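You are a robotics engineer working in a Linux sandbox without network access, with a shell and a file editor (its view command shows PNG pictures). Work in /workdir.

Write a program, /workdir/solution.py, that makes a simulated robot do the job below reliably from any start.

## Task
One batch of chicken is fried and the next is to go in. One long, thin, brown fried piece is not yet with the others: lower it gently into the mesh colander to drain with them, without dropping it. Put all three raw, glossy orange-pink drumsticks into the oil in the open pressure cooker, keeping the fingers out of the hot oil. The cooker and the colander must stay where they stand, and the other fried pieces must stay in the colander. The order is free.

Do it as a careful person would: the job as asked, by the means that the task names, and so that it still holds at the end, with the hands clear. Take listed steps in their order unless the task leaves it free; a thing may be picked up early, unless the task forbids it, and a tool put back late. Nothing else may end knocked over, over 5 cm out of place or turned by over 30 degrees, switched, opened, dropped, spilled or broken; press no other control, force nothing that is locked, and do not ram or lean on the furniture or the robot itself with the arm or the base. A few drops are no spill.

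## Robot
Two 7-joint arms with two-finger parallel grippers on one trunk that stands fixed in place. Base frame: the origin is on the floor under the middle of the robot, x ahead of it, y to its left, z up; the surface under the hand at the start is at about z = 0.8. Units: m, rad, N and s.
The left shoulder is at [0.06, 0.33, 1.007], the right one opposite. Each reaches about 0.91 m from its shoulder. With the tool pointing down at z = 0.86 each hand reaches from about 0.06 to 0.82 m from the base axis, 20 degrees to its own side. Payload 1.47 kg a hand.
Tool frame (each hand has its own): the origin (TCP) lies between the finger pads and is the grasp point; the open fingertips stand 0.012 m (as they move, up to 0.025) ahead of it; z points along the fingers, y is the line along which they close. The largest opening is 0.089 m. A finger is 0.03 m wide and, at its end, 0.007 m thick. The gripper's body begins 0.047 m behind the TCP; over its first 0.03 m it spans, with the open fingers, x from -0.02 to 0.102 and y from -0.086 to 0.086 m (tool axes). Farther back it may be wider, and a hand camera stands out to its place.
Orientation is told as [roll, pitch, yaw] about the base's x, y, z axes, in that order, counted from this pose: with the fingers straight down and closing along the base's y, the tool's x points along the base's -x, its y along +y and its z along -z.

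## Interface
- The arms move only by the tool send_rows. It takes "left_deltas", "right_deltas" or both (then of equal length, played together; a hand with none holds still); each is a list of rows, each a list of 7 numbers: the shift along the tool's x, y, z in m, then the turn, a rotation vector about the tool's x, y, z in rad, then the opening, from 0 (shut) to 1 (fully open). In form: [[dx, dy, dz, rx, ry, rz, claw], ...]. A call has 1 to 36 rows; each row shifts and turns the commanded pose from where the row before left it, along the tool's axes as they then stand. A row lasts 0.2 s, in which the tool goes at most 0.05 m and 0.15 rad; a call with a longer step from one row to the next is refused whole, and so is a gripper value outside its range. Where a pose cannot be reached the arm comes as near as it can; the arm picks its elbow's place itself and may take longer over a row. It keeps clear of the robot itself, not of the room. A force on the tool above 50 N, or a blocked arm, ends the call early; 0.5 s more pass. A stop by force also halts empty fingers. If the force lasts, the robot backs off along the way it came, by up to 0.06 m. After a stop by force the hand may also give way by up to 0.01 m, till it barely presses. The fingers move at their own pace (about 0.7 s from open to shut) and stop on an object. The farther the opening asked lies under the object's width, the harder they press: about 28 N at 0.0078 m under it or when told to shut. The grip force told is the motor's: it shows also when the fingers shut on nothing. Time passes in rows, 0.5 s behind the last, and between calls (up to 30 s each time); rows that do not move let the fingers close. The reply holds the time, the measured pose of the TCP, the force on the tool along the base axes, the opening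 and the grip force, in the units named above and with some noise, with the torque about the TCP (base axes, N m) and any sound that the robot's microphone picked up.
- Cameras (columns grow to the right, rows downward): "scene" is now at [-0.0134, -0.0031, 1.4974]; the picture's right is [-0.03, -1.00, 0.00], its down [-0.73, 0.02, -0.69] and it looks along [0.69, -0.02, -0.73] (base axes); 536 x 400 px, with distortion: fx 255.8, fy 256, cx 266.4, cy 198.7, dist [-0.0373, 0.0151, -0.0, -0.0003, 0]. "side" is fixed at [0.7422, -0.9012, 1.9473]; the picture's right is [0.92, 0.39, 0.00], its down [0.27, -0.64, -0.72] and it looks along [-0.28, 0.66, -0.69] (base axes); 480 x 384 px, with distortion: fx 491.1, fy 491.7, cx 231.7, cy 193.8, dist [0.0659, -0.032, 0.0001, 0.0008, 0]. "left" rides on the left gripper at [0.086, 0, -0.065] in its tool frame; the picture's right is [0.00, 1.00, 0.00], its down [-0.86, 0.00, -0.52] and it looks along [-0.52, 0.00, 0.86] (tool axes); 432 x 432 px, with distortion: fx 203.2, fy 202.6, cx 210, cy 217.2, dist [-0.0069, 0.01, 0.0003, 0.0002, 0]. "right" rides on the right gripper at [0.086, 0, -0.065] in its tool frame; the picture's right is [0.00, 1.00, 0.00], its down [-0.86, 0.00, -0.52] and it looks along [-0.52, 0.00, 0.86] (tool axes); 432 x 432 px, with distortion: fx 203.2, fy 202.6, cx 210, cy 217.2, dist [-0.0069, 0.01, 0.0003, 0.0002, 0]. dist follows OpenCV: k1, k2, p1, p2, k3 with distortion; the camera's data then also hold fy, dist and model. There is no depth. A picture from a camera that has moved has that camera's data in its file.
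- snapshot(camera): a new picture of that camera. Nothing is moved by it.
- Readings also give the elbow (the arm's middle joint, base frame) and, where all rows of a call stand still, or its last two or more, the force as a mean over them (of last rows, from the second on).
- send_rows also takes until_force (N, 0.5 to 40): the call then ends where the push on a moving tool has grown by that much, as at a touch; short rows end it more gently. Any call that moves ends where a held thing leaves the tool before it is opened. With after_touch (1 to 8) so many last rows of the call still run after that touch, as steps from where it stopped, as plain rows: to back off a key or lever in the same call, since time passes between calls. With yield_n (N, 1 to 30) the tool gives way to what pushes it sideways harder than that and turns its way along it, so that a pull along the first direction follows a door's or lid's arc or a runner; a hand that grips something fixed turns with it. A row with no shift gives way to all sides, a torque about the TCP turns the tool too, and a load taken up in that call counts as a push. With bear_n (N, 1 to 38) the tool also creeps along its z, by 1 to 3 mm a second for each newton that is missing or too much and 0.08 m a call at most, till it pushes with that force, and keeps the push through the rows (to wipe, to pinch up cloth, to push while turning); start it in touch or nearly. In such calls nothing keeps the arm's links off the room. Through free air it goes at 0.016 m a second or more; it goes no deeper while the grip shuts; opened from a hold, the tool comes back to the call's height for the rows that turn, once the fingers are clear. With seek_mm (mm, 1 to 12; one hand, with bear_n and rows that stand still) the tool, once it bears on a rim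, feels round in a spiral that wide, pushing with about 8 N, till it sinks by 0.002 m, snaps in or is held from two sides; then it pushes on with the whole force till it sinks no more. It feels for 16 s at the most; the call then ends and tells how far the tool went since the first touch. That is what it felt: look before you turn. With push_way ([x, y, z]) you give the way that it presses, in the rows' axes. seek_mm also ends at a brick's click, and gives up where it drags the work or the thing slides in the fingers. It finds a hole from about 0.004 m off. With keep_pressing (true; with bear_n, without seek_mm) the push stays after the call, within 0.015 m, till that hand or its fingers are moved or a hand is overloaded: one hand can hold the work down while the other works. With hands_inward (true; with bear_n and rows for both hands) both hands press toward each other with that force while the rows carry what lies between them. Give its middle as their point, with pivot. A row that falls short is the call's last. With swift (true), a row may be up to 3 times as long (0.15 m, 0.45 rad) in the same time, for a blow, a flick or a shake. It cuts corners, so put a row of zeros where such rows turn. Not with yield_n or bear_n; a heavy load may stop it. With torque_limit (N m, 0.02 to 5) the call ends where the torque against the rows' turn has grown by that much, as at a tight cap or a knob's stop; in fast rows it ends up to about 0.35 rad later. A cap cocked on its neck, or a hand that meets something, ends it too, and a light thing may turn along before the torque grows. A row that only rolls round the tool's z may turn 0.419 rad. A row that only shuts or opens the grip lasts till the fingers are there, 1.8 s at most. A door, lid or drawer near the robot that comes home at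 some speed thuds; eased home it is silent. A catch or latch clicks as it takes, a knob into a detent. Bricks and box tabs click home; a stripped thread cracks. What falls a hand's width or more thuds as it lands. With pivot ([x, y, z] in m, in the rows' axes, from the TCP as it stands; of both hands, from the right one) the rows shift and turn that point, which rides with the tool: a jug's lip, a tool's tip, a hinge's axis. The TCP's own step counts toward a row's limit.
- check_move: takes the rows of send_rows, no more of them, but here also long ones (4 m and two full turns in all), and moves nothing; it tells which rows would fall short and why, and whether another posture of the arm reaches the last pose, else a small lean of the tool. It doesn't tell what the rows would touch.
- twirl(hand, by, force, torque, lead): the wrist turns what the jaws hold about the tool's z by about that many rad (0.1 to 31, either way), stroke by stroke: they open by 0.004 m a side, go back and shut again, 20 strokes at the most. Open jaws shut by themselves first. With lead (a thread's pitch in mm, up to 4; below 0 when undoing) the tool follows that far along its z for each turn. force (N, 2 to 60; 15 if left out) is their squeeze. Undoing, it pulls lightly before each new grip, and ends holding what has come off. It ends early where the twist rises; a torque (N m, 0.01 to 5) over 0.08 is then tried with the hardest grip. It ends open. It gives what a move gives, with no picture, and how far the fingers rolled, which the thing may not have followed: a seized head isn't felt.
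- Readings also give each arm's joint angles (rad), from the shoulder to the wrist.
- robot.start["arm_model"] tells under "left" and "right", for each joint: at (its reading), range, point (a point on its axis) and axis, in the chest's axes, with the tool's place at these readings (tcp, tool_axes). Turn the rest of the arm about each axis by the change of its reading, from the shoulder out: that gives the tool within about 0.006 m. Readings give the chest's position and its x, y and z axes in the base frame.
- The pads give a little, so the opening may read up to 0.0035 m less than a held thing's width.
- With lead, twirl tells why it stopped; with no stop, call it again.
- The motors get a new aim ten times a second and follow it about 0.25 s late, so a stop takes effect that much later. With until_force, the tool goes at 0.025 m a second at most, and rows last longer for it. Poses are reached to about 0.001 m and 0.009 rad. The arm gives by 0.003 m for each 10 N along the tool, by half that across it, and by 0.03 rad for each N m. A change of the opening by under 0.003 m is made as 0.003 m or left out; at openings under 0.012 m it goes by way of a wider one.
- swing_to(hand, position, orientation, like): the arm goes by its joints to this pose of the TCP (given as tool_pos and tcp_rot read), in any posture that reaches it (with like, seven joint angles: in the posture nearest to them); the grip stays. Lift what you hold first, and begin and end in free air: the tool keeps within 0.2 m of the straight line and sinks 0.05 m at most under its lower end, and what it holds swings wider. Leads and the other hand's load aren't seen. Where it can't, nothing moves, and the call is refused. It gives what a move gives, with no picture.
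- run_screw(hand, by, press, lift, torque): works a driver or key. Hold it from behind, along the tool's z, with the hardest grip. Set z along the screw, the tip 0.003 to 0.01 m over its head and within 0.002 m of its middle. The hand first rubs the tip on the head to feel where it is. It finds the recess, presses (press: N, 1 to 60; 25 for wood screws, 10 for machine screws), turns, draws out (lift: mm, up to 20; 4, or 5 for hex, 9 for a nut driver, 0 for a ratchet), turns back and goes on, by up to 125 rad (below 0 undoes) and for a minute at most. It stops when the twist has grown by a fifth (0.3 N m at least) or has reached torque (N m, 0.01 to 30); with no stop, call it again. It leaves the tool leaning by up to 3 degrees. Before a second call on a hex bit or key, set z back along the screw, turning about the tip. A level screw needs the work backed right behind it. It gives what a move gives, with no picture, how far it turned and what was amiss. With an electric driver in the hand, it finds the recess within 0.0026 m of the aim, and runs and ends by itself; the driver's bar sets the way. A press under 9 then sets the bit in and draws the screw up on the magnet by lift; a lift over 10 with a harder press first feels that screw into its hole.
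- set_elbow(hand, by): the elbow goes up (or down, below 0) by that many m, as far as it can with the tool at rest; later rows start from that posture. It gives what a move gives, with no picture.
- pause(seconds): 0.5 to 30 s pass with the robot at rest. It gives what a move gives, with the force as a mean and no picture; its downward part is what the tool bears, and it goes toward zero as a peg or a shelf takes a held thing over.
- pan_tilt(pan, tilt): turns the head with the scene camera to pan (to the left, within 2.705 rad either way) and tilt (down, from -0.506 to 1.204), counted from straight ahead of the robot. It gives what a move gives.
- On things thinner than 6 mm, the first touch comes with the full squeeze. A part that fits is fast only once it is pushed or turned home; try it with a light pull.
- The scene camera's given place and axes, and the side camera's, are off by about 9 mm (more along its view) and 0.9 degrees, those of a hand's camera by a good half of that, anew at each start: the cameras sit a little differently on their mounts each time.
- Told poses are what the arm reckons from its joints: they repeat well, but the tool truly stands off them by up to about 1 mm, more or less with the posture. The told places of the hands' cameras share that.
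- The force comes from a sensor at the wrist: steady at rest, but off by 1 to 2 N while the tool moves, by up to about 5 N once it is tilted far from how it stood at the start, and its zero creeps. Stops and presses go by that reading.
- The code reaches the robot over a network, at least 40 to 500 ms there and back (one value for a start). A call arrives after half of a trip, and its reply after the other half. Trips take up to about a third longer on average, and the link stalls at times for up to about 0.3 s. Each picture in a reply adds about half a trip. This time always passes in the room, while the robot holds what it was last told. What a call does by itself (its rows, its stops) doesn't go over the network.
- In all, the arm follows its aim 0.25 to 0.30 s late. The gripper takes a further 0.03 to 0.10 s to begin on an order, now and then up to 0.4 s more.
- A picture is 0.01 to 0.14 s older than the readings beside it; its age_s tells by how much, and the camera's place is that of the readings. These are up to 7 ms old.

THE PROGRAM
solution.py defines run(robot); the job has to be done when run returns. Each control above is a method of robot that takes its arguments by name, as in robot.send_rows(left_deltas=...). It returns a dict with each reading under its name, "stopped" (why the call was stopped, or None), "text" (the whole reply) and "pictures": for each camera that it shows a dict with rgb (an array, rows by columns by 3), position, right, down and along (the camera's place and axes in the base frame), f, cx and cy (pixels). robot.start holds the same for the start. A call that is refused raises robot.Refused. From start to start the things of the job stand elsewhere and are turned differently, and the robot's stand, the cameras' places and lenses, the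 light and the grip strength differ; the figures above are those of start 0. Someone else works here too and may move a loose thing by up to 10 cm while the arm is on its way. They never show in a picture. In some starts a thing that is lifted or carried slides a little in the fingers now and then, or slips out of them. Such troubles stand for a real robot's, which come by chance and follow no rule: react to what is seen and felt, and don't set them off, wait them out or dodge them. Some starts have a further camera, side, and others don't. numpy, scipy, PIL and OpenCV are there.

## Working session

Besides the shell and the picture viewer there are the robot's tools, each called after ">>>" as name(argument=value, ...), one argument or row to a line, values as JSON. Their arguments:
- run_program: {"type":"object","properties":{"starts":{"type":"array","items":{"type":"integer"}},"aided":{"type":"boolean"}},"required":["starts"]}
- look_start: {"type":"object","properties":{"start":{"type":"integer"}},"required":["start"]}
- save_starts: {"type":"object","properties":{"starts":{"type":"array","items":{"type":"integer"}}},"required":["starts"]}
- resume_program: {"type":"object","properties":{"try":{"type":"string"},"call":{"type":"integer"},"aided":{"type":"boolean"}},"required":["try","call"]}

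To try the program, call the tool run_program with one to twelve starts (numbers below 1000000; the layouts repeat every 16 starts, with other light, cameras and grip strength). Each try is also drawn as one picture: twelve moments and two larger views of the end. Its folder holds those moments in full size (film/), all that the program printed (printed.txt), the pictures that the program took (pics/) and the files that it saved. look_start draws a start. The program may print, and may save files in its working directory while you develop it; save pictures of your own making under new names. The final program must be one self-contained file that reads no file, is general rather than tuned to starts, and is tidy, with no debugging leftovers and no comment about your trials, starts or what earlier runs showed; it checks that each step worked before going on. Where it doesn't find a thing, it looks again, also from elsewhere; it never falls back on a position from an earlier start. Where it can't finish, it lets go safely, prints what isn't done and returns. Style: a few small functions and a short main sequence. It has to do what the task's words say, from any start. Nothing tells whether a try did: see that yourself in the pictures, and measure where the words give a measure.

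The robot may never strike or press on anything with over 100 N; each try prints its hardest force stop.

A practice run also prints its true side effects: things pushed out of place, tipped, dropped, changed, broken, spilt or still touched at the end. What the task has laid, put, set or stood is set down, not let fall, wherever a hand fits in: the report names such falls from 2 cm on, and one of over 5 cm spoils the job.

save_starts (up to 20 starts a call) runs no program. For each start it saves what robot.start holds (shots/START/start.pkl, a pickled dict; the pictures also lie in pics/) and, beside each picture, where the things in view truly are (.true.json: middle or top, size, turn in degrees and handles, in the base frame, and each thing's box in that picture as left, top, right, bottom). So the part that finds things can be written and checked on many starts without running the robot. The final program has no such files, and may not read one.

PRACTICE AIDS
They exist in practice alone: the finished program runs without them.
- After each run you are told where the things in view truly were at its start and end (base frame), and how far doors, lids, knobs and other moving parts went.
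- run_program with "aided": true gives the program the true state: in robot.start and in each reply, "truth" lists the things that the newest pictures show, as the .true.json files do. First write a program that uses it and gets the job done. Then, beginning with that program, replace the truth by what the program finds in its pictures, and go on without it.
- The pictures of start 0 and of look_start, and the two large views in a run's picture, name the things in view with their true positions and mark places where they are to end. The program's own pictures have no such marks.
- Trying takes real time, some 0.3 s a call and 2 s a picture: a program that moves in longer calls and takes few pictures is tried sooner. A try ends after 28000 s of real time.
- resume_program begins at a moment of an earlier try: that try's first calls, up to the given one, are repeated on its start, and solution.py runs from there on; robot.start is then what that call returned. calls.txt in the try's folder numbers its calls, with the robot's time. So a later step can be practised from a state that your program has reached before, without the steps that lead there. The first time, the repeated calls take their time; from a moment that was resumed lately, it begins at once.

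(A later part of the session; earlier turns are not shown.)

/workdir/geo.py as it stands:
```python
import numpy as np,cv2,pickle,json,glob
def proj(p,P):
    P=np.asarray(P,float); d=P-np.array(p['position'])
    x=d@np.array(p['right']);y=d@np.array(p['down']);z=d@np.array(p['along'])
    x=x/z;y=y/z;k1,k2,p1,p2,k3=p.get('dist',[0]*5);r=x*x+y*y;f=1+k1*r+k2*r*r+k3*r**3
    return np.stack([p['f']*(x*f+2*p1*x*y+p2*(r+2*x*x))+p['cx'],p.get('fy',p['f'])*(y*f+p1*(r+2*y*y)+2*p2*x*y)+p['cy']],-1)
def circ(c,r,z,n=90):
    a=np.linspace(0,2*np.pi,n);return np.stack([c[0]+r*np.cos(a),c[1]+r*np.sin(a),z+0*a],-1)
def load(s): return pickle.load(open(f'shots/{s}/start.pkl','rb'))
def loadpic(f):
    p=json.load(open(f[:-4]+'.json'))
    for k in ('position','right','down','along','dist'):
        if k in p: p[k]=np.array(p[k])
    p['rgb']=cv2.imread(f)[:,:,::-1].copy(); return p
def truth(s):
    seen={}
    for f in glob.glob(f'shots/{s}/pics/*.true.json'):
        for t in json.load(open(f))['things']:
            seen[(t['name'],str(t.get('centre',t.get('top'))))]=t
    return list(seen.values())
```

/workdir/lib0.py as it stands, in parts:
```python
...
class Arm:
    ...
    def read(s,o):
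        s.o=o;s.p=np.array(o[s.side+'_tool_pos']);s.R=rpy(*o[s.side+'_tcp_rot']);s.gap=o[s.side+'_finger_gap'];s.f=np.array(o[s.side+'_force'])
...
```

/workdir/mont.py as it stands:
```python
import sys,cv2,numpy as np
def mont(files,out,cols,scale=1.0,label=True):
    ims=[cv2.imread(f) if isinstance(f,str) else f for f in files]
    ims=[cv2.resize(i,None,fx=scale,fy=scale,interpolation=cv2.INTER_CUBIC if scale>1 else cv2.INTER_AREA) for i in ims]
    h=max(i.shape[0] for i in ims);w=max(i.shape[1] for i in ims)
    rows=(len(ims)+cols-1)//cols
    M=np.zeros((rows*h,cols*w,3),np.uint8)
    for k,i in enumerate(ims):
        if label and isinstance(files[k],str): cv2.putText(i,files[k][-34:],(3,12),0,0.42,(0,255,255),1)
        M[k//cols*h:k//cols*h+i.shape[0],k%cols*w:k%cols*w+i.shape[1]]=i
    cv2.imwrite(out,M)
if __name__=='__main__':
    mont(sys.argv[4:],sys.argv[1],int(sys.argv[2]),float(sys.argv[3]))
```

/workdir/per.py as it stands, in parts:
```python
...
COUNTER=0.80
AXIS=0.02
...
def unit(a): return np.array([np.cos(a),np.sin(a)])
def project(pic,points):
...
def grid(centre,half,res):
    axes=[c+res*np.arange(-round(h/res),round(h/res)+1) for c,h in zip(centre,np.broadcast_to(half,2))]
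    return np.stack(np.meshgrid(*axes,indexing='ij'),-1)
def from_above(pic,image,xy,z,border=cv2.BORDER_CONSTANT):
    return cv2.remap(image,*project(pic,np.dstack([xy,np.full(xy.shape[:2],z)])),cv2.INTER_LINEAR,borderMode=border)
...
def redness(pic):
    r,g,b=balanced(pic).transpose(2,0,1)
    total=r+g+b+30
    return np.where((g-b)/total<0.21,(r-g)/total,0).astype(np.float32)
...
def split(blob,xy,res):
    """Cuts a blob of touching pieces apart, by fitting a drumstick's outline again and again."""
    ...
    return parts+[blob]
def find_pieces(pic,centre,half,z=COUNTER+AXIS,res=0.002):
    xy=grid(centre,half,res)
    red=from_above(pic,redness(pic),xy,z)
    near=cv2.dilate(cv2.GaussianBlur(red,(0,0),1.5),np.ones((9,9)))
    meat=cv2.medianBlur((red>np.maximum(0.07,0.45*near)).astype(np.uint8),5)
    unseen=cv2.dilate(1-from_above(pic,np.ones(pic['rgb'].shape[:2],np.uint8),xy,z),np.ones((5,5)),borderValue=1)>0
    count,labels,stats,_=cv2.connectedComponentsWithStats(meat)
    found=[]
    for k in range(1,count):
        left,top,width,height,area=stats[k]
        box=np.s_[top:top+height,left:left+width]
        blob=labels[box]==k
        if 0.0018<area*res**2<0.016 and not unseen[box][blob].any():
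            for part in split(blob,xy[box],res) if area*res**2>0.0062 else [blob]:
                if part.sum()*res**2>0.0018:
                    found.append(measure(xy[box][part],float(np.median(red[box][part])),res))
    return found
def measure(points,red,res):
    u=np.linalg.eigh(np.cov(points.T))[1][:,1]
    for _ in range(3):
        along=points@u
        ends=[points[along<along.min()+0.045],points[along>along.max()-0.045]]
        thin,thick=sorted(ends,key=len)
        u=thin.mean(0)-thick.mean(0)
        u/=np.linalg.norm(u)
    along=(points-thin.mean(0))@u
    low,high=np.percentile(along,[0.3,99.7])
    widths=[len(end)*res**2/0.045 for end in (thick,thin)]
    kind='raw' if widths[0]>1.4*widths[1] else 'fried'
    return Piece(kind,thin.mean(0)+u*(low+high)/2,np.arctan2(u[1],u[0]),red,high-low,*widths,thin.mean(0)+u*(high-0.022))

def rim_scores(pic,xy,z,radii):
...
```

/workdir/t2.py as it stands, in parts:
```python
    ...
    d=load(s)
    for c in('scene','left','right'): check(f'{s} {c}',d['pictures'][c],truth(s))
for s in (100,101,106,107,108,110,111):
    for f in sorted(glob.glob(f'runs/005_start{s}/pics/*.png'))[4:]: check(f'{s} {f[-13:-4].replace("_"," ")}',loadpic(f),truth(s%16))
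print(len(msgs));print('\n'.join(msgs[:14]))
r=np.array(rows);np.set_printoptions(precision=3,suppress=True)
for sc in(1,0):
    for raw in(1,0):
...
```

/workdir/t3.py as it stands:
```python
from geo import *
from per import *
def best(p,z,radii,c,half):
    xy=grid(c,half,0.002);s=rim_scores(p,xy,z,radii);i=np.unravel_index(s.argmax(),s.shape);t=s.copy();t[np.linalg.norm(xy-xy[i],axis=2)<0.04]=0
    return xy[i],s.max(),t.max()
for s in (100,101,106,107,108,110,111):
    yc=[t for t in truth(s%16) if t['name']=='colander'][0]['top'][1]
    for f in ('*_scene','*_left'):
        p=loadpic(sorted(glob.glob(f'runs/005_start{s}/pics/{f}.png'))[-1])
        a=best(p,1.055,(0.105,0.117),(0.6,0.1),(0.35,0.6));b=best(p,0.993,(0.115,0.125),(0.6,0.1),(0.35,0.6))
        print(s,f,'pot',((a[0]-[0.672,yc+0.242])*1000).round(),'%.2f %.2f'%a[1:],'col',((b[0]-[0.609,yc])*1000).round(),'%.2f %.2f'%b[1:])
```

```bash
cd /workdir; python3 mont.py v/a.png 3 1.2 runs/005_start100/pics/006_scene.png runs/005_start100/pics/007_left.png runs/005_start100/pics/008_right.png runs/005_start100/pics/010_left.png runs/005_start100/pics/014_right.png runs/005_start100/pics/000_side.png; cat t4.py | head -40; cat t5.py | head -40; python3 -c "
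from geo import *
import numpy as np
for s in range(16):
    T=truth(s)
    print(s,[ (t['name'][:4],np.round(t['centre'][:2],2).tolist(),round(t['yaw'])) for t in T if t['name'].startswith(('marin','long'))],[round(t['top'][1],3) for t in T if t['name']=='colander'])
"
```

```text
from geo import *
from per import *
from mont import mont
ims=[]
for s,c in[(27,'left'),(27,'right'),(33,'left'),(15,'left')]:
    p=load(s)['pictures'][c];t=[t for t in truth(s) if t['name'][0:4]=='long'][0]
    xy=grid(t['centre'][:2],0.11,0.001)
    a=from_above(p,p['rgb'],xy,0.82)[:,:,::-1];r=from_above(p,redness(p),xy,0.82)
    ims.append(np.vstack([a,cv2.applyColorMap(np.clip(r/0.25*255,0,255).astype(np.uint8),cv2.COLORMAP_TURBO)]))
A=np.hstack(ims);ims=[]
for s in(107,110):
    yc=[t for t in truth(s%16) if t['name']=='colander'][0]['top'][1]
    p=loadpic(sorted(glob.glob(f'runs/005_start{s}/pics/*_left.png'))[-1])
    for c,z,rs in(((0.672,yc+0.242),1.055,(0.108,0.114)),((0.609,yc),0.996,(0.122,))):
        xy=grid(c,0.1547,0.0007);a=from_above(p,p['rgb'],xy,z)[:442,:442,::-1].copy()
        for r in rs: cv2.circle(a,(221,221),int(r/0.0007),(0,0,255),1)
        ims.append(a)
B=np.hstack(ims);cv2.imwrite('v/a.png',np.vstack([np.pad(A,((0,0),(0,B.shape[1]-A.shape[1]),(0,0))),B]))
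from geo import *
ims=[]
for n,ax in(('027',0),('031',0),('019',1)):
    p=loadpic(f'runs/002_start3/pics/{n}_right.png')
    a,z=np.meshgrid(np.arange(-0.11,0.11,0.0004),np.arange(0.24,-0.04,-0.0004))
    P=np.stack([0.35+a,0.1+0*a,1.1+z],-1);uv=proj(p,P).astype(np.float32)
    im=cv2.remap(p['rgb'][:,:,::-1].copy(),uv[...,0],uv[...,1],cv2.INTER_CUBIC)
    im=(255*(im/255.)**0.6).astype(np.uint8)
    for k in range(-10,11,2):
        x=int((k/100+0.11)/0.0004);cv2.line(im,(x,0),(x,699),(0,200,255) if k else (0,0,255),1);cv2.putText(im,str(k),(x+2,690),0,0.4,(0,0,255))
    for k in range(-2,24,2):
        y=int((0.24-k/100)/0.0004);cv2.line(im,(0,y),(549,y),(0,200,255) if k else (0,0,255),1);cv2.putText(im,str(k),(2,y-2),0,0.4,(0,0,255))
    ims.append(im)
cv2.imwrite('v/a.png',np.hstack(ims))
0 [('long', [0.35, -0.33], -90), ('mari', [0.4, -0.09], -21), ('mari', [0.27, 0.25], 49), ('mari', [0.4, 0.11], -56)] [0.048]
1 [('long', [0.35, -0.26], -90), ('mari', [0.25, 0.32], -38), ('mari', [0.41, 0.11], -130), ('mari', [0.36, -0.05], 157)] [0.048]
2 [('long', [0.35, -0.31], -90), ('mari', [0.38, 0.35], -106), ('mari', [0.3, 0.08], -112), ('mari', [0.32, -0.06], 173)] [-0.052]
3 [('long', [0.35, -0.16], -90), ('mari', [0.43, 0.2], -1), ('mari', [0.31, 0.32], -129), ('mari', [0.26, 0.13], -179)] [-0.052]
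4 [('long', [0.35, -0.34], -90), ('mari', [0.34, 0.09], 38), ('mari', [0.27, 0.31], -87), ('mari', [0.31, -0.05], 147)] [-0.002]
5 [('long', [0.35, -0.05], -90), ('mari', [0.4, 0.42], -66), ('mari', [0.24, 0.38], -152), ('mari', [0.33, 0.24], -23)] [0.048]
6 [('long', [0.35, -0.18], -90), ('mari', [0.43, 0.31], -84), ('mari', [0.26, 0.3], 32), ('mari', [0.35, 0.09], -62)] [-0.052]
7 [('long', [0.35, -0.1], -90), ('mari', [0.42, 0.31], -105), ('mari', [0.29, 0.32], 29), ('mari', [0.39, 0.16], 96)] [-0.052]
8 [('long', [0.35, -0.33], -90), ('mari', [0.37, 0.22], -82), ('mari', [0.25, 0.26], -167), ('mari', [0.44, -0.02], -75)] [-0.002]
9 [('long', [0.35, -0.09], -90), ('mari', [0.37, 0.42], -91), ('mari', [0.25, 0.36], 113), ('mari', [0.4, 0.1], 178)] [-0.002]
10 [('long', [0.35, -0.36], -90), ('mari', [0.21, 0.12], -90), ('mari', [0.42, 0.28], -164), ('mari', [0.41, -0.04], 11)] [0.048]
11 [('long', [0.35, -0.01], -90), ('mari', [0.4, 0.42], -158), ('mari', [0.23, 0.49], 82), ('mari', [0.34, 0.17], -128)] [0.048]
12 [('long', [0.35, -0.18], -90), ('mari', [0.39, 0.39], -13), ('mari', [0.24, 0.23], 92), ('mari', [0.32, -0.0], -71)] [-0.002]
13 [('long', [0.35, -0.09], -90), ('mari', [0.45, 0.39], 22), ('mari', [0.27, 0.42], -28), ('mari', [0.3, 0.1], 173)] [0.048]
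14 [('long', [0.27, -0.22], -90), ('mari', [0.42, 0.31], -50), ('mari', [0.24, 0.38], -5), ('mari', [0.39, 0.15], 166)] [-0.002]
15 [('long', [0.35, -0.33], -90), ('mari', [0.36, 0.15], 147), ('mari', [0.32, 0.3], -101), ('mari', [0.3, -0.08], -163)] [-0.002]
```

View /workdir/v/a.png

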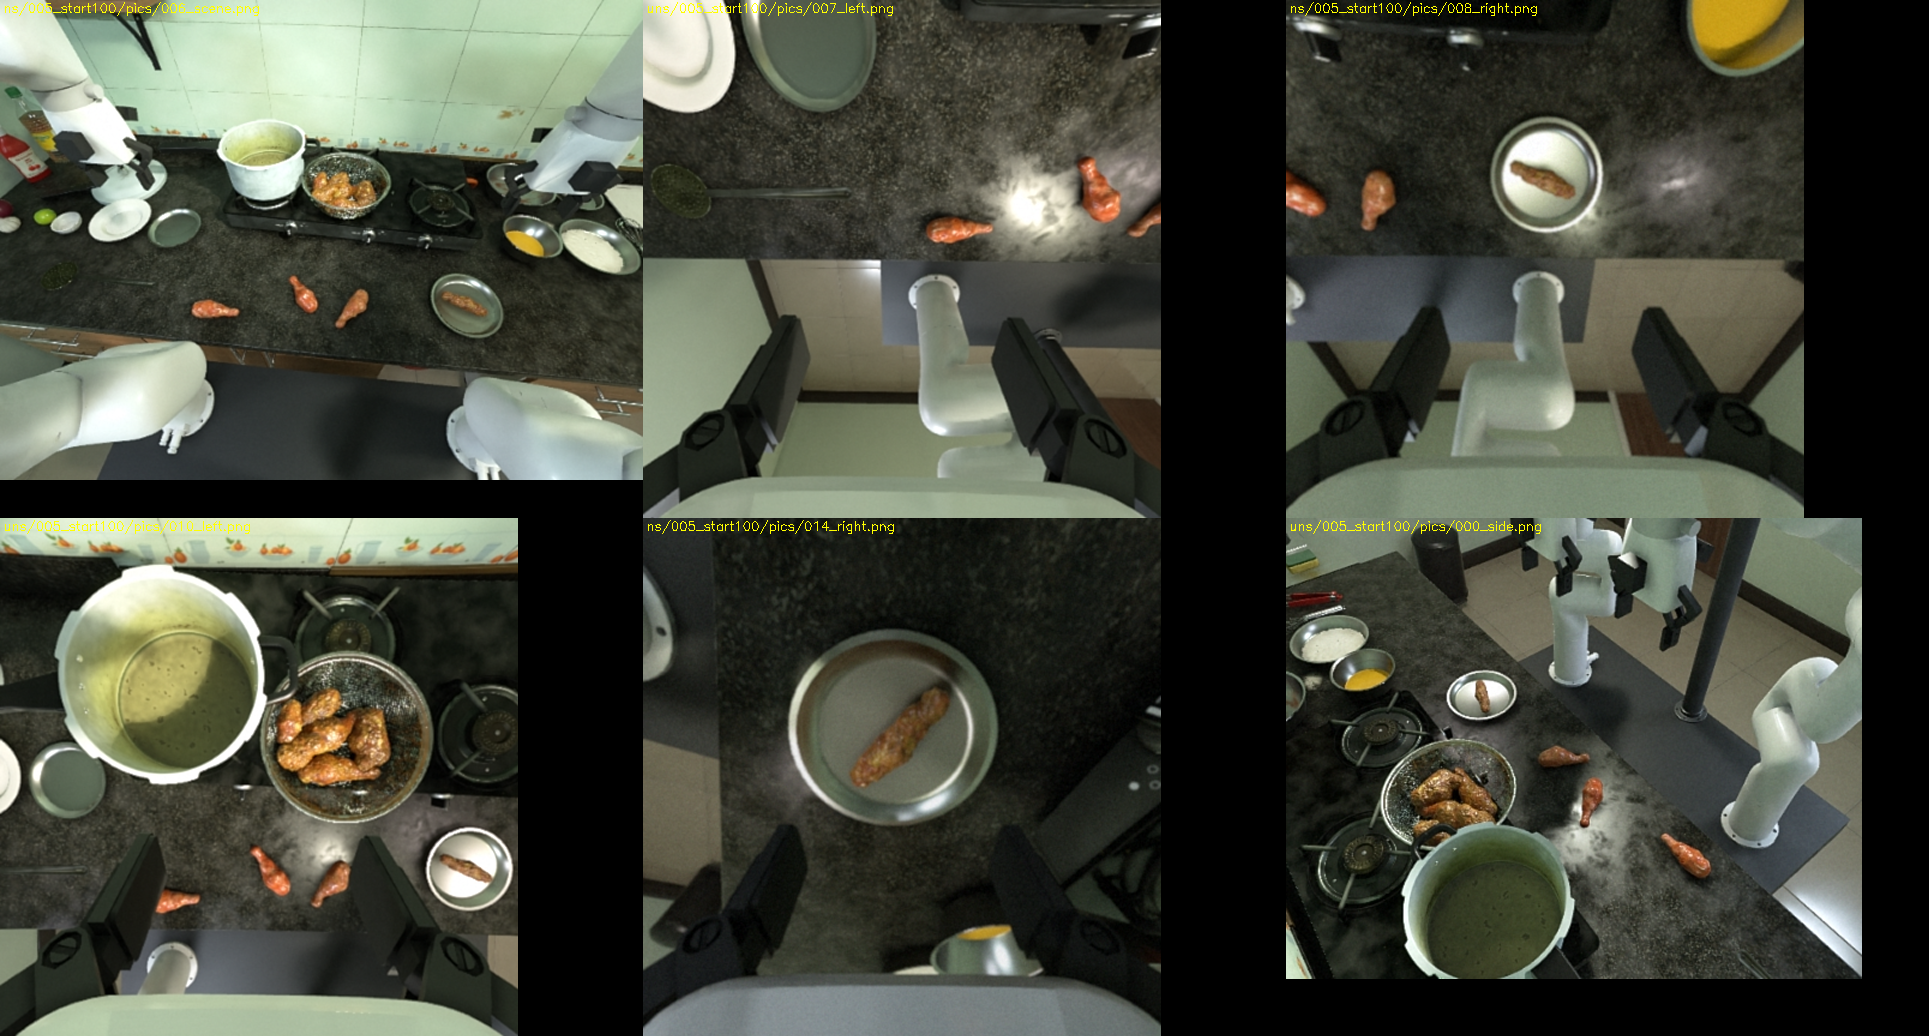

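```bash
cd /workdir; cat > t6.py <<'E'
from geo import *
from per import *
from scipy.spatial.transform import Rotation
from scipy.optimize import least_squares
import itertools,time
def axes(p): return np.column_stack([p['right'],p['down'],p['along']])
def corrected(p,fix):
    A=axes(p);r,d,a=(A@Rotation.from_rotvec(fix[3:]).as_matrix()).T
    return {**p,'position':p['position']+A@fix[:3],'right':r,'down':d,'along':a}
def sight(p,px):
    K=np.array([[p['f'],0,p['cx']],[0,p['fy'],p['cy']],[0,0,1.]])
    return np.c_[cv2.undistortPoints(np.array(px,np.float32)[:,None],K,np.array(p['dist'],float))[:,0],np.ones(len(px))]
def on_counter(p,s):
    d=s@axes(p).T
    return p['position'][:2]+d[:,:2]*(COUNTER-p['position'][2])/d[:,2:]
def calibrate(pics):
    sift=cv2.SIFT_create(contrastThreshold=0.01)
    F=[]
    for p in pics:
        k,d=sift.detectAndCompute((255*np.sqrt(p['rgb'].mean(2)/255)).astype(np.uint8),None)
        F.append((p,sight(p,[q.pt for q in k]),d))
    pairs=[]
    for (a,sa,da),(b,sb,db) in itertools.combinations(F,2):
        i,j=np.array([(m.queryIdx,m.trainIdx) for m in cv2.BFMatcher(crossCheck=True).match(da,db)]).T
        ok=np.linalg.norm(on_counter(a,sa[i])-on_counter(b,sb[j]),axis=1)<0.04
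        pairs.append((a,sa[i[ok]],b,sb[j[ok]]))
    def res(fix):
        return np.concatenate([(on_counter(corrected(a,fix),sa)-on_counter(corrected(b,fix),sb)).ravel() for a,sa,b,sb in pairs])
    fix=np.zeros(6)
    for sc in(0.008,0.002):
        fix=least_squares(lambda f:np.r_[res(f),f*[.2,.2,.2,.1,.1,.1]],fix,loss='cauchy',f_scale=sc,x_scale=0.01).x
    r=np.linalg.norm(res(fix).reshape(-1,2),axis=1)
    return fix,[len(q[1]) for q in pairs],int((r<0.003).sum())
def best(p,z,radii,c,half):
    xy=grid(c,half,0.002);s=rim_scores(p,xy,z,radii);i=np.unravel_index(s.argmax(),s.shape);return xy[i]
np.set_printoptions(precision=1,suppress=True,linewidth=150)
if __name__=='__main__':
  for s in (100,101,106,107,108,110,111):
    T=truth(s%16);yc=[t for t in T if t['name']=='colander'][0]['top'][1]
    for side in('left','right'):
        P=[loadpic(f) for f in sorted(glob.glob(f'runs/005_start{s}/pics/*_{side}.png'))]
        t0=time.time();fix,n,inl=calibrate(P);out=f'{s} {side[0]} {fix[:3]*1000} {np.degrees(fix[3:])} {n} {inl} {time.time()-t0:.1f}s'
        for p in(P[-1],corrected(P[-1],fix)):
            if side=='left': out+=f" | {(best(p,1.055,(0.105,0.117),(0.672,yc+0.242),0.16)-[0.672,yc+0.242])*1000} {(best(p,0.993,(0.115,0.125),(0.609,yc),0.16)-[0.609,yc])*1000}"
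            else:
                c=np.array([t for t in T if t['name'][0:4]=='long'][0]['centre'][:2]);F=find_pieces(p,c,0.12)
                out+=' | '+str([(f.xy-c)*1000 for f in F][:1])
        print(out)
E
python3 t6.py
```

```text
100 l [-1.8 -1.9 -4.1] [-0.  -0.4 -0.6] [71, 123, 90] 242 0.4s | [ 0. -4.] [ 0. -4.] | [0. 2.] [ 2. -2.]
100 r [-1.6  1.8 -3.3] [-0.1  0.1 -0.2] [28, 36, 45] 57 0.4s | [array([-0.1,  2.2])] | [array([-0.7,  0.1])]
101 l [ -0.    6.  -13.9] [ 0.2  0.1 -0.2] [47, 62, 49] 117 0.2s | [ 0. -4.] [0. 6.] | [-2.  0.] [ 0. -2.]
101 r [ 4.6  0.5 -2.8] [-0.  -0.6  0.1] [35, 50, 72] 121 0.5s | [array([-1.6,  0.4])] | [array([0.8, 1.1])]
106 l [0.6 0.2 0.1] [ 0.1  0.3 -0.3] [48, 73, 81] 157 0.3s | [2. 2.] [2. 0.] | [2. 0.] [ 2. -2.]
106 r [-3.5  1.5 -1.3] [-0.1  0.2 -0.3] [55, 29, 48] 91 0.5s | [array([0.6, 2. ])] | [array([-1.4, -0.1])]
107 l [-0.6  2.2  8.4] [-0.3 -0.6 -0.7] [63, 118, 140] 271 0.4s | [ 8. -6.] [  4. -20.] | [ 0. -2.] [ 4. -6.]
107 r [ 0.3 -1.2 -1.3] [ 0.1 -0.   0.3] [53, 46, 99] 164 0.5s | [array([-2.3, -1.6])] | [array([-2.8,  0.3])]
108 l [-0.  -3.3  2.7] [ 0.3 -0.3 -0.1] [61, 78, 54] 138 0.5s | [-6. -4.] [ -4. -10.] | [-2. -2.] [ 4. -4.]
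108 r [-1.3 -2.  -8.1] [-0.1 -0.3  0.3] [23, 43, 84] 103 0.4s | [array([1. , 0.4])] | [array([-2.1,  2.5])]
110 l [ 4.1 -3.8  8. ] [-0.1  0.5  0.4] [48, 61, 49] 124 0.3s | [-10.  10.] [ 0. -2.] | [-2.  0.] [ 2. -4.]
110 r [ 4.5 -1.8  0.1] [-0.4  0.1  0.2] [14, 16, 14] 21 0.3s | [array([-3.3, -0.4])] | [array([1.3, 1.5])]
111 l [-3.4  0.3  6.5] [-0.1  0.5  0.4] [45, 54, 57] 103 0.4s | [-2.  6.] [ 4. -6.] | [0. 2.] [ 2. -2.]
111 r [ 0.1  3.3 -1.3] [0.9 0.1 0.1] [29, 35, 34] 48 0.4s | [array([-1.9, -0.4])] | [array([-1.3,  0.3])]
```

```bash
cd /workdir; python3 t3.py | grep left; grep -n "check_move" -r runs/*/calls.txt | head -2; head -20 runs/005_start100/calls.txt | cut -c1-200
```

```text
100 *_left pot [-0. -4.] 0.71 0.38 col [-1. -4.] 0.76 0.46
101 *_left pot [-0. -4.] 0.76 0.30 col [-1.  6.] 0.54 0.45
106 *_left pot [2. 2.] 0.67 0.36 col [1. 0.] 0.74 0.46
107 *_left pot [ 8. -6.] 0.53 0.39 col [  3. -20.] 0.70 0.47
108 *_left pot [-6. -4.] 0.65 0.35 col [ -3. -10.] 0.71 0.48
110 *_left pot [-10.  10.] 0.48 0.34 col [-1. -2.] 0.73 0.50
111 *_left pot [-2.  6.] 0.61 0.37 col [ 3. -6.] 0.72 0.55
1 1.1 s pan_tilt
2 6.5 s send_rows
3 11.8 s send_rows
4 11.9 s snapshot
5 12.0 s snapshot
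6 12.1 s snapshot
7 15.2 s send_rows
8 15.3 s snapshot
9 18.4 s send_rows
10 21.8 s send_rows
11 21.9 s snapshot
```

```bash
cd /workdir; python3 - <<'E'
import re
s=open('per.py').read()
a=s.index('def find_pieces');b=s.index('def measure')
s=s[:a]+'''def find_pieces(pic,centre,half,z=COUNTER+AXIS,res=0.002):
    xy=grid(centre,half,res)
    red=from_above(pic,redness(pic),xy,z)
    near=cv2.dilate(cv2.GaussianBlur(red,(0,0),1.5),np.ones((15,15)))
    meat=cv2.medianBlur((red>np.maximum(0.07,0.5*near)).astype(np.uint8),5)
    meat=cv2.morphologyEx(meat,cv2.MORPH_OPEN,cv2.getStructuringElement(cv2.MORPH_ELLIPSE,(7,7)))
    v,u=np.indices(pic['rgb'].shape[:2])
    free=((abs(u-pic['cx'])<0.3*pic['f'])|(v-pic['cy']<0.14*pic['f']))&(v-pic['cy']<0.8*pic['f'])
    unseen=cv2.dilate(1-from_above(pic,free.astype(np.uint8),xy,z),np.ones((5,5)),borderValue=1)>0
    count,labels,stats,_=cv2.connectedComponentsWithStats(meat)
    found=[]
    for k in range(1,count):
        left,top,width,height,area=stats[k]
        box=np.s_[top:top+height,left:left+width]
        blob=labels[box]==k
        if 0.0018<area*res**2<0.018 and not unseen[box][blob].any():
            for part in split(blob,xy[box],res) if area*res**2>0.0072 else [blob]:
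                if part.sum()*res**2>0.0018:
                    found.append(measure(xy[box][part],float(np.median(red[box][part])),res))
    return [f for f in found if 0.09<f.length<0.155]
'''+s[b:]
open('per.py','w').write(s)
s=open('t2.py').read().replace("for c in('scene','left','right')","for c in('left','right')").replace("[4:]: check","[5:]: check").replace("for sc in(1,0)","for sc in(0,)")
open('t2.py','w').write(s)
E
python3 t2.py; ls runs/003_start3/pics/*.png | tail -30
```

```text
3
15 left WRONG fried -87 raw [ 0.35 -0.31] red 0.12 L 0.126 w 0.066 0.038
33 left WRONG fried 86 raw [ 0.34 -0.26] red 0.12 L 0.123 w 0.054 0.036
34 left WRONG fried 90 raw [ 0.34 -0.29] red 0.12 L 0.128 w 0.067 0.037
scene 0 raw 1 235
[[ 0.001 -8.731  0.153  0.112  0.035  0.021  1.43 ]
 [ 0.002 -6.433  0.167  0.117  0.038  0.023  1.517]
 [ 0.007 -2.386  0.208  0.123  0.043  0.026  1.645]
 [ 0.02   4.899  0.255  0.146  0.059  0.034  2.218]]
scene 0 raw 0 70
[[ 0.002 66.251  0.122  0.105  0.023  0.019  1.006]
 [ 0.002 66.728  0.128  0.11   0.025  0.022  1.013]
 [ 0.006 67.434  0.138  0.114  0.028  0.025  1.079]
 [ 0.017 78.081  0.175  0.131  0.043  0.032  1.382]]
0.04445152759552002
runs/003_start3/pics/000_left.png
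runs/003_start3/pics/000_right.png
runs/003_start3/pics/000_scene.png
runs/003_start3/pics/000_side.png
runs/003_start3/pics/005_left.png
runs/003_start3/pics/007_left.png
runs/003_start3/pics/009_left.png
runs/003_start3/pics/013_left.png
runs/003_start3/pics/016_side.png
runs/003_start3/pics/018_left.png
runs/003_start3/pics/022_left.png
runs/003_start3/pics/023_side.png
runs/003_start3/pics/028_left.png
runs/003_start3/pics/033_left.png
runs/003_start3/pics/035_left.png
runs/003_start3/pics/037_left.png
runs/003_start3/pics/041_left.png
runs/003_start3/pics/044_side.png
runs/003_start3/pics/046_left.png
runs/003_start3/pics/050_left.png
runs/003_start3/pics/051_side.png
runs/003_start3/pics/056_left.png
```

```bash
cd /workdir; cat > t4.py <<'E'
from geo import *
from per import *
ims=[]
for s,c in[(15,'left'),(33,'left'),(34,'left'),(27,'left'),(27,'right')]:
    p=load(s)['pictures'][c];t=[t for t in truth(s) if t['name'][0:4]=='long'][0]
    xy=grid(t['centre'][:2],0.11,0.0008)
    a=from_above(p,p['rgb'],xy,0.82)[:,:,::-1];r=from_above(p,redness(p),xy,0.82)
    ims.append(np.vstack([a,cv2.applyColorMap(np.clip(r/0.25*255,0,255).astype(np.uint8),cv2.COLORMAP_TURBO)]))
A=np.hstack(ims);ims=[]
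for n in('018','022','037','041','056'):
    p=loadpic(f'runs/003_start3/pics/{n}_left.png');ims.append(cv2.resize(p['rgb'][:,:,::-1],(277,277),interpolation=cv2.INTER_AREA))
cv2.imwrite('v/a.png',np.vstack([A,np.hstack(ims)]))
E
python3 t4.py
```

```text
(no output)
```

View /workdir/v/a.png

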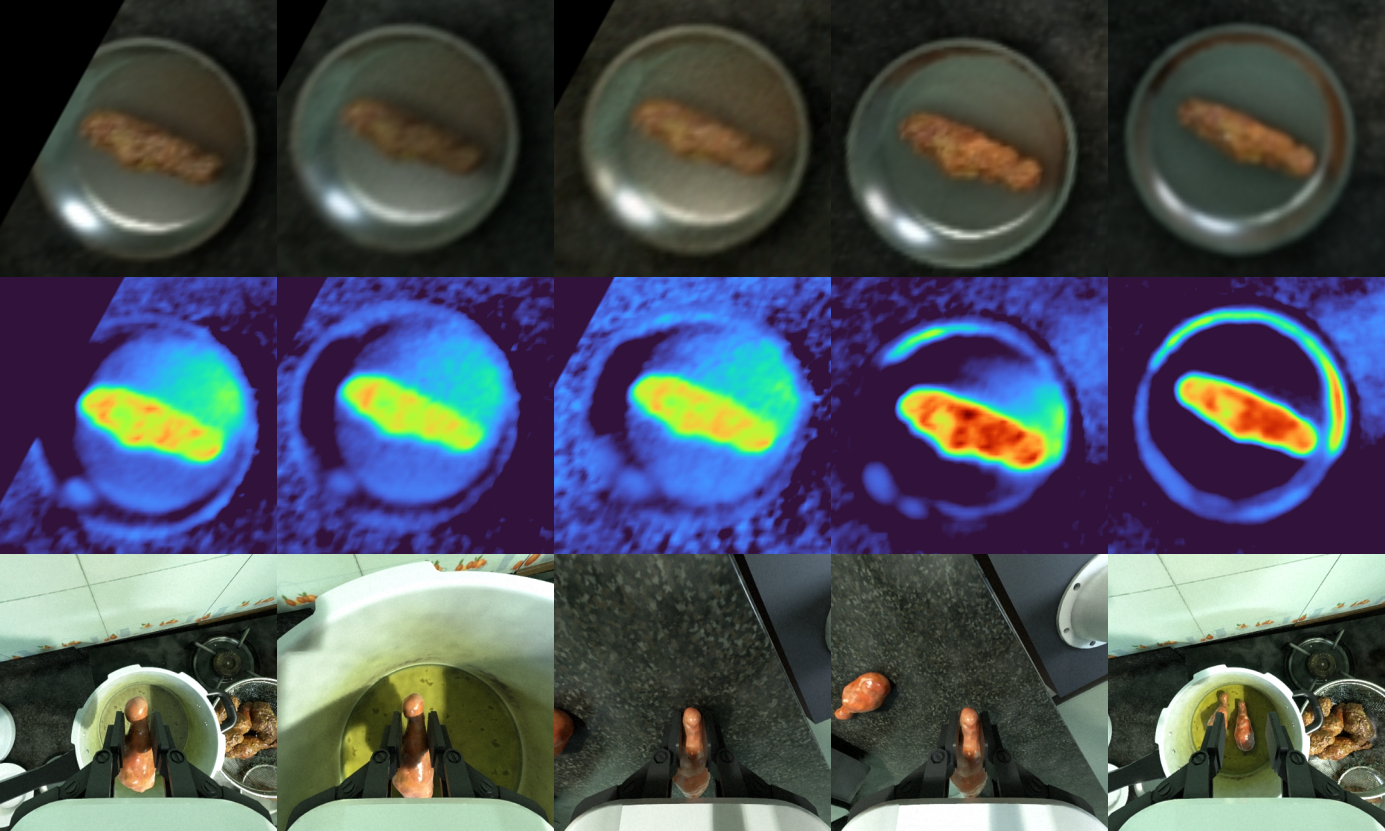

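```bash
cd /workdir; cat > per2.py <<'E'
from per import *
OUTLINE={'raw':([-0.062,-0.056,-0.045,-0.028,-0.01,0.01,0.028,0.04,0.054,0.062],[0.004,0.015,0.021,0.025,0.023,0.016,0.011,0.010,0.011,0.004]),
         'fried':([-0.058,-0.052,-0.02,0.02,0.052,0.058],[0.004,0.011,0.015,0.015,0.011,0.004])}
@dataclass
class Piece:
    kind:str
    xy:np.ndarray
    heading:float
    score:float=0
    other:float=0
    low:float=0
    def covers(self,xy,grow=0.0):
        along,across=(xy-self.xy)@unit(self.heading),(xy-self.xy)@unit(self.heading+np.pi/2)
        s,w=OUTLINE[self.kind]
        return (abs(along)<s[-1]+grow)&(abs(across)<np.interp(along*s[-1]/(s[-1]+grow),s,w)+grow)
def find_pieces(pic,centre,half,z=COUNTER+AXIS,res=0.002):
    xy=grid(centre,half,res);stencil=grid((0,0),0.076,res)
    red=np.clip(from_above(pic,redness(pic),xy,z),0,0.22)
    shapes=[Piece(kind,np.zeros(2),np.radians(a)) for kind,turn in(('raw',360),('fried',180)) for a in range(0,turn,6)]
    fits=[]
    for s in shapes:
        body=s.covers(stencil);ring=s.covers(stencil,0.013)&~s.covers(stencil,0.003)
        fits.append(cv2.filter2D(red,-1,(body/body.sum()-ring/ring.sum()).astype(np.float32),borderType=cv2.BORDER_CONSTANT))
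    fits=np.array(fits);best,which=fits.max(0),fits.argmax(0);found=[]
    while best.max()>0.05:
        at=np.unravel_index(best.argmax(),best.shape);s=shapes[which[at]]
        near=np.linalg.norm(xy-xy[at],axis=2)<0.02
        other=(fits[60:] if s.kind=='raw' else fits[:60])[:,near].max()
        p=Piece(s.kind,xy[at],s.heading,best[at],other)
        line=p.xy+np.outer(np.linspace(-0.045,0.045,10),unit(p.heading))
        p.low=from_above(pic,cv2.GaussianBlur(redness(pic),(0,0),1),line[None],z).min()
        found.append(p);best[p.covers(xy,0.015)]=0
    return found
E
cat > t2.py <<'E'
from geo import *
from per2 import *
import time
rows=[];T0=time.time();n=0;msgs=[];fal=[]
def check(tag,p,T):
    global n;n+=1
    F=[f for f in find_pieces(p,(0.35,0.08),(0.22,0.62)) if 0.19<f.xy[0]<0.5]
    T=[t for t in T if t['name'].startswith(('marin','long'))]
    for f in F:
        u,v=project(p,np.array([[*(f.xy+k*unit(f.heading)),0.82] for k in(-0.068,0,0.068)]));x=(u-p['cx'])/p['f'];y=(v-p['cy'])/p['f']
        if ((abs(x)>0.3)&(y>0.14)|(y>0.8)|(abs(x)>1.0)|(y<-1.03)).any(): continue
        d=[np.linalg.norm(f.xy-t['centre'][:2]) for t in T];i=int(np.argmin(d));t=T[i]
        desc=f'{f.kind} {f.xy.round(2)} sc {f.score:.3f} other {f.other:.3f} low {f.low:.3f}'
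        if d[i]>0.035: fal.append((f.score,f.low,tag,desc));continue
        k='raw' if t['name'][0]=='m' else 'fried'
        da=(np.degrees(f.heading)-t['yaw']+180)%360-180
        if k=='fried': da=(np.degrees(f.heading)+90)%180-90
        if k!=f.kind or (k=='raw' and abs(da)>15): msgs.append(f'{tag} WRONG {k} {da:.0f} {desc}')
        else: rows.append((k=='raw',d[i],da,f.score,f.other/f.score,f.low))
for s in range(36):
    d=load(s)
    for c in('left','right'): check(f'{s} {c}',d['pictures'][c],truth(s))
for s in (100,101,106,107,108,110,111):
    for f in sorted(glob.glob(f'runs/005_start{s}/pics/*.png'))[5:]: check(f'{s} {f[-13:-4].replace("_"," ")}',loadpic(f),truth(s%16))
print(len(msgs));print('\n'.join(msgs[:10]));print(len(fal));print(*[q[2:] for q in sorted(fal,key=lambda q:-q[1])[:6]],sep='\n')
r=np.array(rows);np.set_printoptions(precision=3,suppress=True)
for raw in(1,0):
    q=r[r[:,0]==raw][:,1:];print('raw',raw,len(q));print(np.percentile(q,[0,5,50,95,100],axis=0))
print((time.time()-T0)/n)
E
python3 t2.py
```

```text
68
0 left WRONG raw 86 raw [0.43 0.12] sc 0.057 other 0.081 low -0.009
0 left WRONG raw 77 raw [0.24 0.27] sc 0.055 other 0.078 low -0.003
0 right WRONG raw 74 raw [0.41 0.14] sc 0.052 other 0.066 low -0.005
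0 right WRONG raw 69 raw [ 0.41 -0.07] sc 0.051 other 0.089 low -0.023
1 left WRONG raw 122 raw [0.29 0.33] sc 0.056 other 0.111 low -0.001
1 right WRONG raw 64 raw [0.43 0.08] sc 0.052 other 0.090 low -0.005
3 right WRONG raw 85 raw [0.43 0.23] sc 0.051 other 0.078 low -0.008
5 left WRONG raw 83 raw [0.34 0.28] sc 0.053 other 0.075 low -0.024
5 left WRONG raw 84 raw [0.43 0.42] sc 0.051 other 0.099 low -0.010
5 right WRONG raw -174 fried [0.39 0.41] sc 0.131 other 0.127 low 0.180
326
('111 /007 left', 'raw [0.37 0.11] sc 0.057 other 0.064 low 0.034')
('110 /007 left', 'raw [0.41 0.12] sc 0.063 other 0.064 low 0.024')
('7 left', 'fried [0.38 0.23] sc 0.055 other 0.066 low 0.023')
('23 right', 'fried [0.39 0.24] sc 0.071 other 0.069 low 0.023')
('29 left', 'raw [0.32 0.06] sc 0.053 other 0.062 low 0.023')
('32 left', 'raw [0.23 0.25] sc 0.058 other 0.064 low 0.021')
raw 1 223
[[  0.    -10.      0.131   0.701   0.101]
 [  0.002  -6.      0.143   0.745   0.128]
 [  0.007  -3.      0.164   0.793   0.16 ]
 [  0.015   2.      0.187   0.867   0.202]
 [  0.017   4.      0.191   0.987   0.231]]
raw 0 67
[[ 0.001 66.     0.089  0.794  0.088]
 [ 0.001 66.     0.094  0.8    0.101]
 [ 0.006 66.     0.116  0.869  0.12 ]
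 [ 0.013 66.     0.129  0.944  0.132]
 [ 0.017 72.     0.159  0.985  0.15 ]]
0.7587982773780823
```

```bash
cd /workdir; python3 - <<'E'
s=open('per2.py').read()
s=s.replace("""        other=(fits[60:] if s.kind=='raw' else fits[:60])[:,near].max()
        p=Piece(s.kind,xy[at],s.heading,best[at],other)
""","""        p=Piece(s.kind,xy[at],s.heading,best[at])
        along=(xy-p.xy)@unit(p.heading);zone=p.covers(xy,0.014)&(red>0.6*np.median(red[p.covers(xy)]))
        ends=[(zone&(along*k>0.012)).sum()+1 for k in(-1,1)]
        p.other=max(ends)/min(ends)*p.score
        rawfit=fits[:60][:,near].max(1);k=rawfit.argmax();p.flip=rawfit[(k+np.arange(28,33))%60].max()/rawfit[k]
""").replace("found.append(p);","found+=[p]*int(p.low>0.06);")
open('per2.py','w').write(s)
s=open('t2.py').read().replace("f.other/f.score,f.low))","f.other/f.score,f.flip,f.low))").replace("other {f.other:.3f}","taper {f.other/f.score:.2f} flip {f.flip:.2f}")
open('t2.py','w').write(s)
E
python3 t2.py
```

```text
7
5 right WRONG raw -174 fried [0.39 0.41] sc 0.131 taper 1.67 flip 0.96 low 0.180
12 right WRONG raw -173 raw [0.38 0.38] sc 0.136 taper 1.10 flip 0.88 low 0.198
14 right WRONG raw -172 raw [0.42 0.29] sc 0.139 taper 1.05 flip 0.94 low 0.213
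18 left WRONG fried 66 raw [ 0.35 -0.32] sc 0.090 taper 1.18 flip 0.86 low 0.119
27 left WRONG fried 66 raw [0.37 0.  ] sc 0.138 taper 1.34 flip 0.92 low 0.155
30 right WRONG raw -172 raw [0.42 0.29] sc 0.135 taper 1.14 flip 0.89 low 0.221
34 left WRONG fried 66 raw [ 0.35 -0.3 ] sc 0.089 taper 1.08 flip 0.87 low 0.129
0

raw 1 223
[[  0.    -10.      0.131   1.485   0.629   0.101]
 [  0.002  -6.      0.143   1.593   0.655   0.128]
 [  0.007  -3.      0.164   1.746   0.704   0.16 ]
 [  0.015   2.      0.187   2.082   0.79    0.202]
 [  0.017   4.      0.191   2.361   0.884   0.231]]
raw 0 67
[[ 0.001 66.     0.089  1.     0.851  0.088]
 [ 0.001 66.     0.094  1.009  0.884  0.101]
 [ 0.006 66.     0.116  1.055  0.923  0.12 ]
 [ 0.013 66.     0.129  1.185  0.971  0.132]
 [ 0.017 72.     0.159  1.201  0.98   0.15 ]]
0.847091748714447
```

```bash
cd /workdir; cat > per3.py <<'E'
from per import *
def find_pieces(pic,centre,half,z=COUNTER+AXIS,res=0.002):
    xy=grid(centre,half,res)
    red=from_above(pic,redness(pic),xy,z)
    peak=cv2.dilate(cv2.GaussianBlur(red,(0,0),1.5),np.ones((15,15)))
    v,u=np.indices(pic['rgb'].shape[:2])
    free=((abs(u-pic['cx'])<0.3*pic['f'])|(v-pic['cy']<0.14*pic['f']))&(v-pic['cy']<0.8*pic['f'])
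    unseen=cv2.dilate(1-from_above(pic,free.astype(np.uint8),xy,z),np.ones((5,5)),borderValue=1)>0
    found=[]
    for share in(0.5,0.62,0.74):
        meat=cv2.medianBlur((red>np.maximum(0.07,share*peak)).astype(np.uint8),5)
        meat=cv2.morphologyEx(meat,cv2.MORPH_OPEN,cv2.getStructuringElement(cv2.MORPH_ELLIPSE,(7,7)))
        count,labels=cv2.connectedComponents(meat)
        for k in range(1,count):
            blob=labels==k
            if 0.0018<blob.sum()*res**2<0.0075 and not unseen[blob].any():
                f=measure(xy[blob],float(np.median(red[blob])),res);f.share=share
                ok=0.095<f.length<0.15 and (0.033<f.thick<0.06 and f.red>0.14 if f.kind=='raw' else f.thick<0.036 and f.thick<1.3*f.thin)
                if ok and all(np.linalg.norm(f.xy-g.xy)>0.03 for g in found): found.append(f)
    return found
E
cat > t2.py <<'E'
from geo import *
from per3 import *
import time
rows=[];T0=time.time();n=0;msgs=[]
def check(tag,p,T):
    global n;n+=1
    F=[f for f in find_pieces(p,(0.36,0.08),(0.24,0.62)) if 0.19<f.xy[0]<0.5]
    T=[t for t in T if t['name'].startswith(('marin','long'))]
    for t in T:
        c=np.array(t['centre']);u,v=project(p,c+np.array([[a,b,0] for a in(-.07,.07) for b in(-.07,.07)]));x=(u-p['cx'])/p['f'];y=(v-p['cy'])/p['f']
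        if (abs(x)<1).all() and (y>-1).all() and (y<0.14).all() and not any(np.linalg.norm(f.xy-c[:2])<0.045 for f in F): msgs.append(f'{tag} MISSED {t["name"][:5]} {c[:2]}')
    for f in F:
        d=[np.linalg.norm(f.xy-t['centre'][:2]) for t in T];i=int(np.argmin(d));t=T[i]
        desc=f'{f.kind} {f.xy.round(2)} red {f.red:.2f} L {f.length:.3f} w {f.thick:.3f} {f.thin:.3f} {f.share}'
        if d[i]>0.045: msgs.append(f'{tag} FALSE {desc}');continue
        k='raw' if t['name'][0]=='m' else 'fried'
        da=(np.degrees(f.heading)-t['yaw']+180)%360-180
        if k=='fried': da=(np.degrees(f.heading)+90)%180-90
        if k!=f.kind or (k=='raw' and abs(da)>15): msgs.append(f'{tag} WRONG {k} {da:.0f} {desc}')
        else: rows.append((k=='raw',d[i],da,f.red,f.length,f.thick,f.thin,f.thick/f.thin,f.share))
for s in range(36):
    d=load(s)
    for c in('left','right'): check(f'{s} {c}',d['pictures'][c],truth(s))
for s in (100,101,106,107,108,110,111):
    for f in sorted(glob.glob(f'runs/005_start{s}/pics/*.png'))[5:]: check(f'{s} {f[-13:-4].replace("_"," ")}',loadpic(f),truth(s%16))
print(len(msgs));print('\n'.join(msgs[:14]))
r=np.array(rows);np.set_printoptions(precision=3,suppress=True)
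for raw in(1,0):
    q=r[r[:,0]==raw][:,1:];print('raw',raw,len(q));print(np.percentile(q,[0,5,50,95,100],axis=0))
print((time.time()-T0)/n)
E
python3 t2.py
```

```text
2
13 right WRONG raw -175 fried [0.28 0.4 ] red 0.22 L 0.098 w 0.022 0.020 0.74
29 right WRONG raw -173 fried [0.27 0.41] red 0.22 L 0.099 w 0.023 0.019 0.74
raw 1 235
[[ 0.001 -8.731  0.153  0.112  0.035  0.021  1.43   0.5  ]
 [ 0.002 -6.433  0.167  0.117  0.038  0.023  1.517  0.5  ]
 [ 0.007 -2.386  0.208  0.123  0.043  0.026  1.645  0.5  ]
 [ 0.015  1.38   0.234  0.137  0.049  0.03   1.816  0.5  ]
 [ 0.02   4.899  0.255  0.146  0.059  0.034  2.218  0.5  ]]
raw 0 73
[[ 0.002 66.251  0.122  0.105  0.023  0.019  1.003  0.5  ]
 [ 0.002 66.743  0.128  0.11   0.025  0.022  1.011  0.5  ]
 [ 0.006 67.476  0.138  0.114  0.028  0.025  1.078  0.5  ]
 [ 0.014 69.985  0.152  0.119  0.031  0.03   1.209  0.548]
 [ 0.017 70.82   0.187  0.121  0.033  0.032  1.255  0.74 ]]
0.05583270788192749
```

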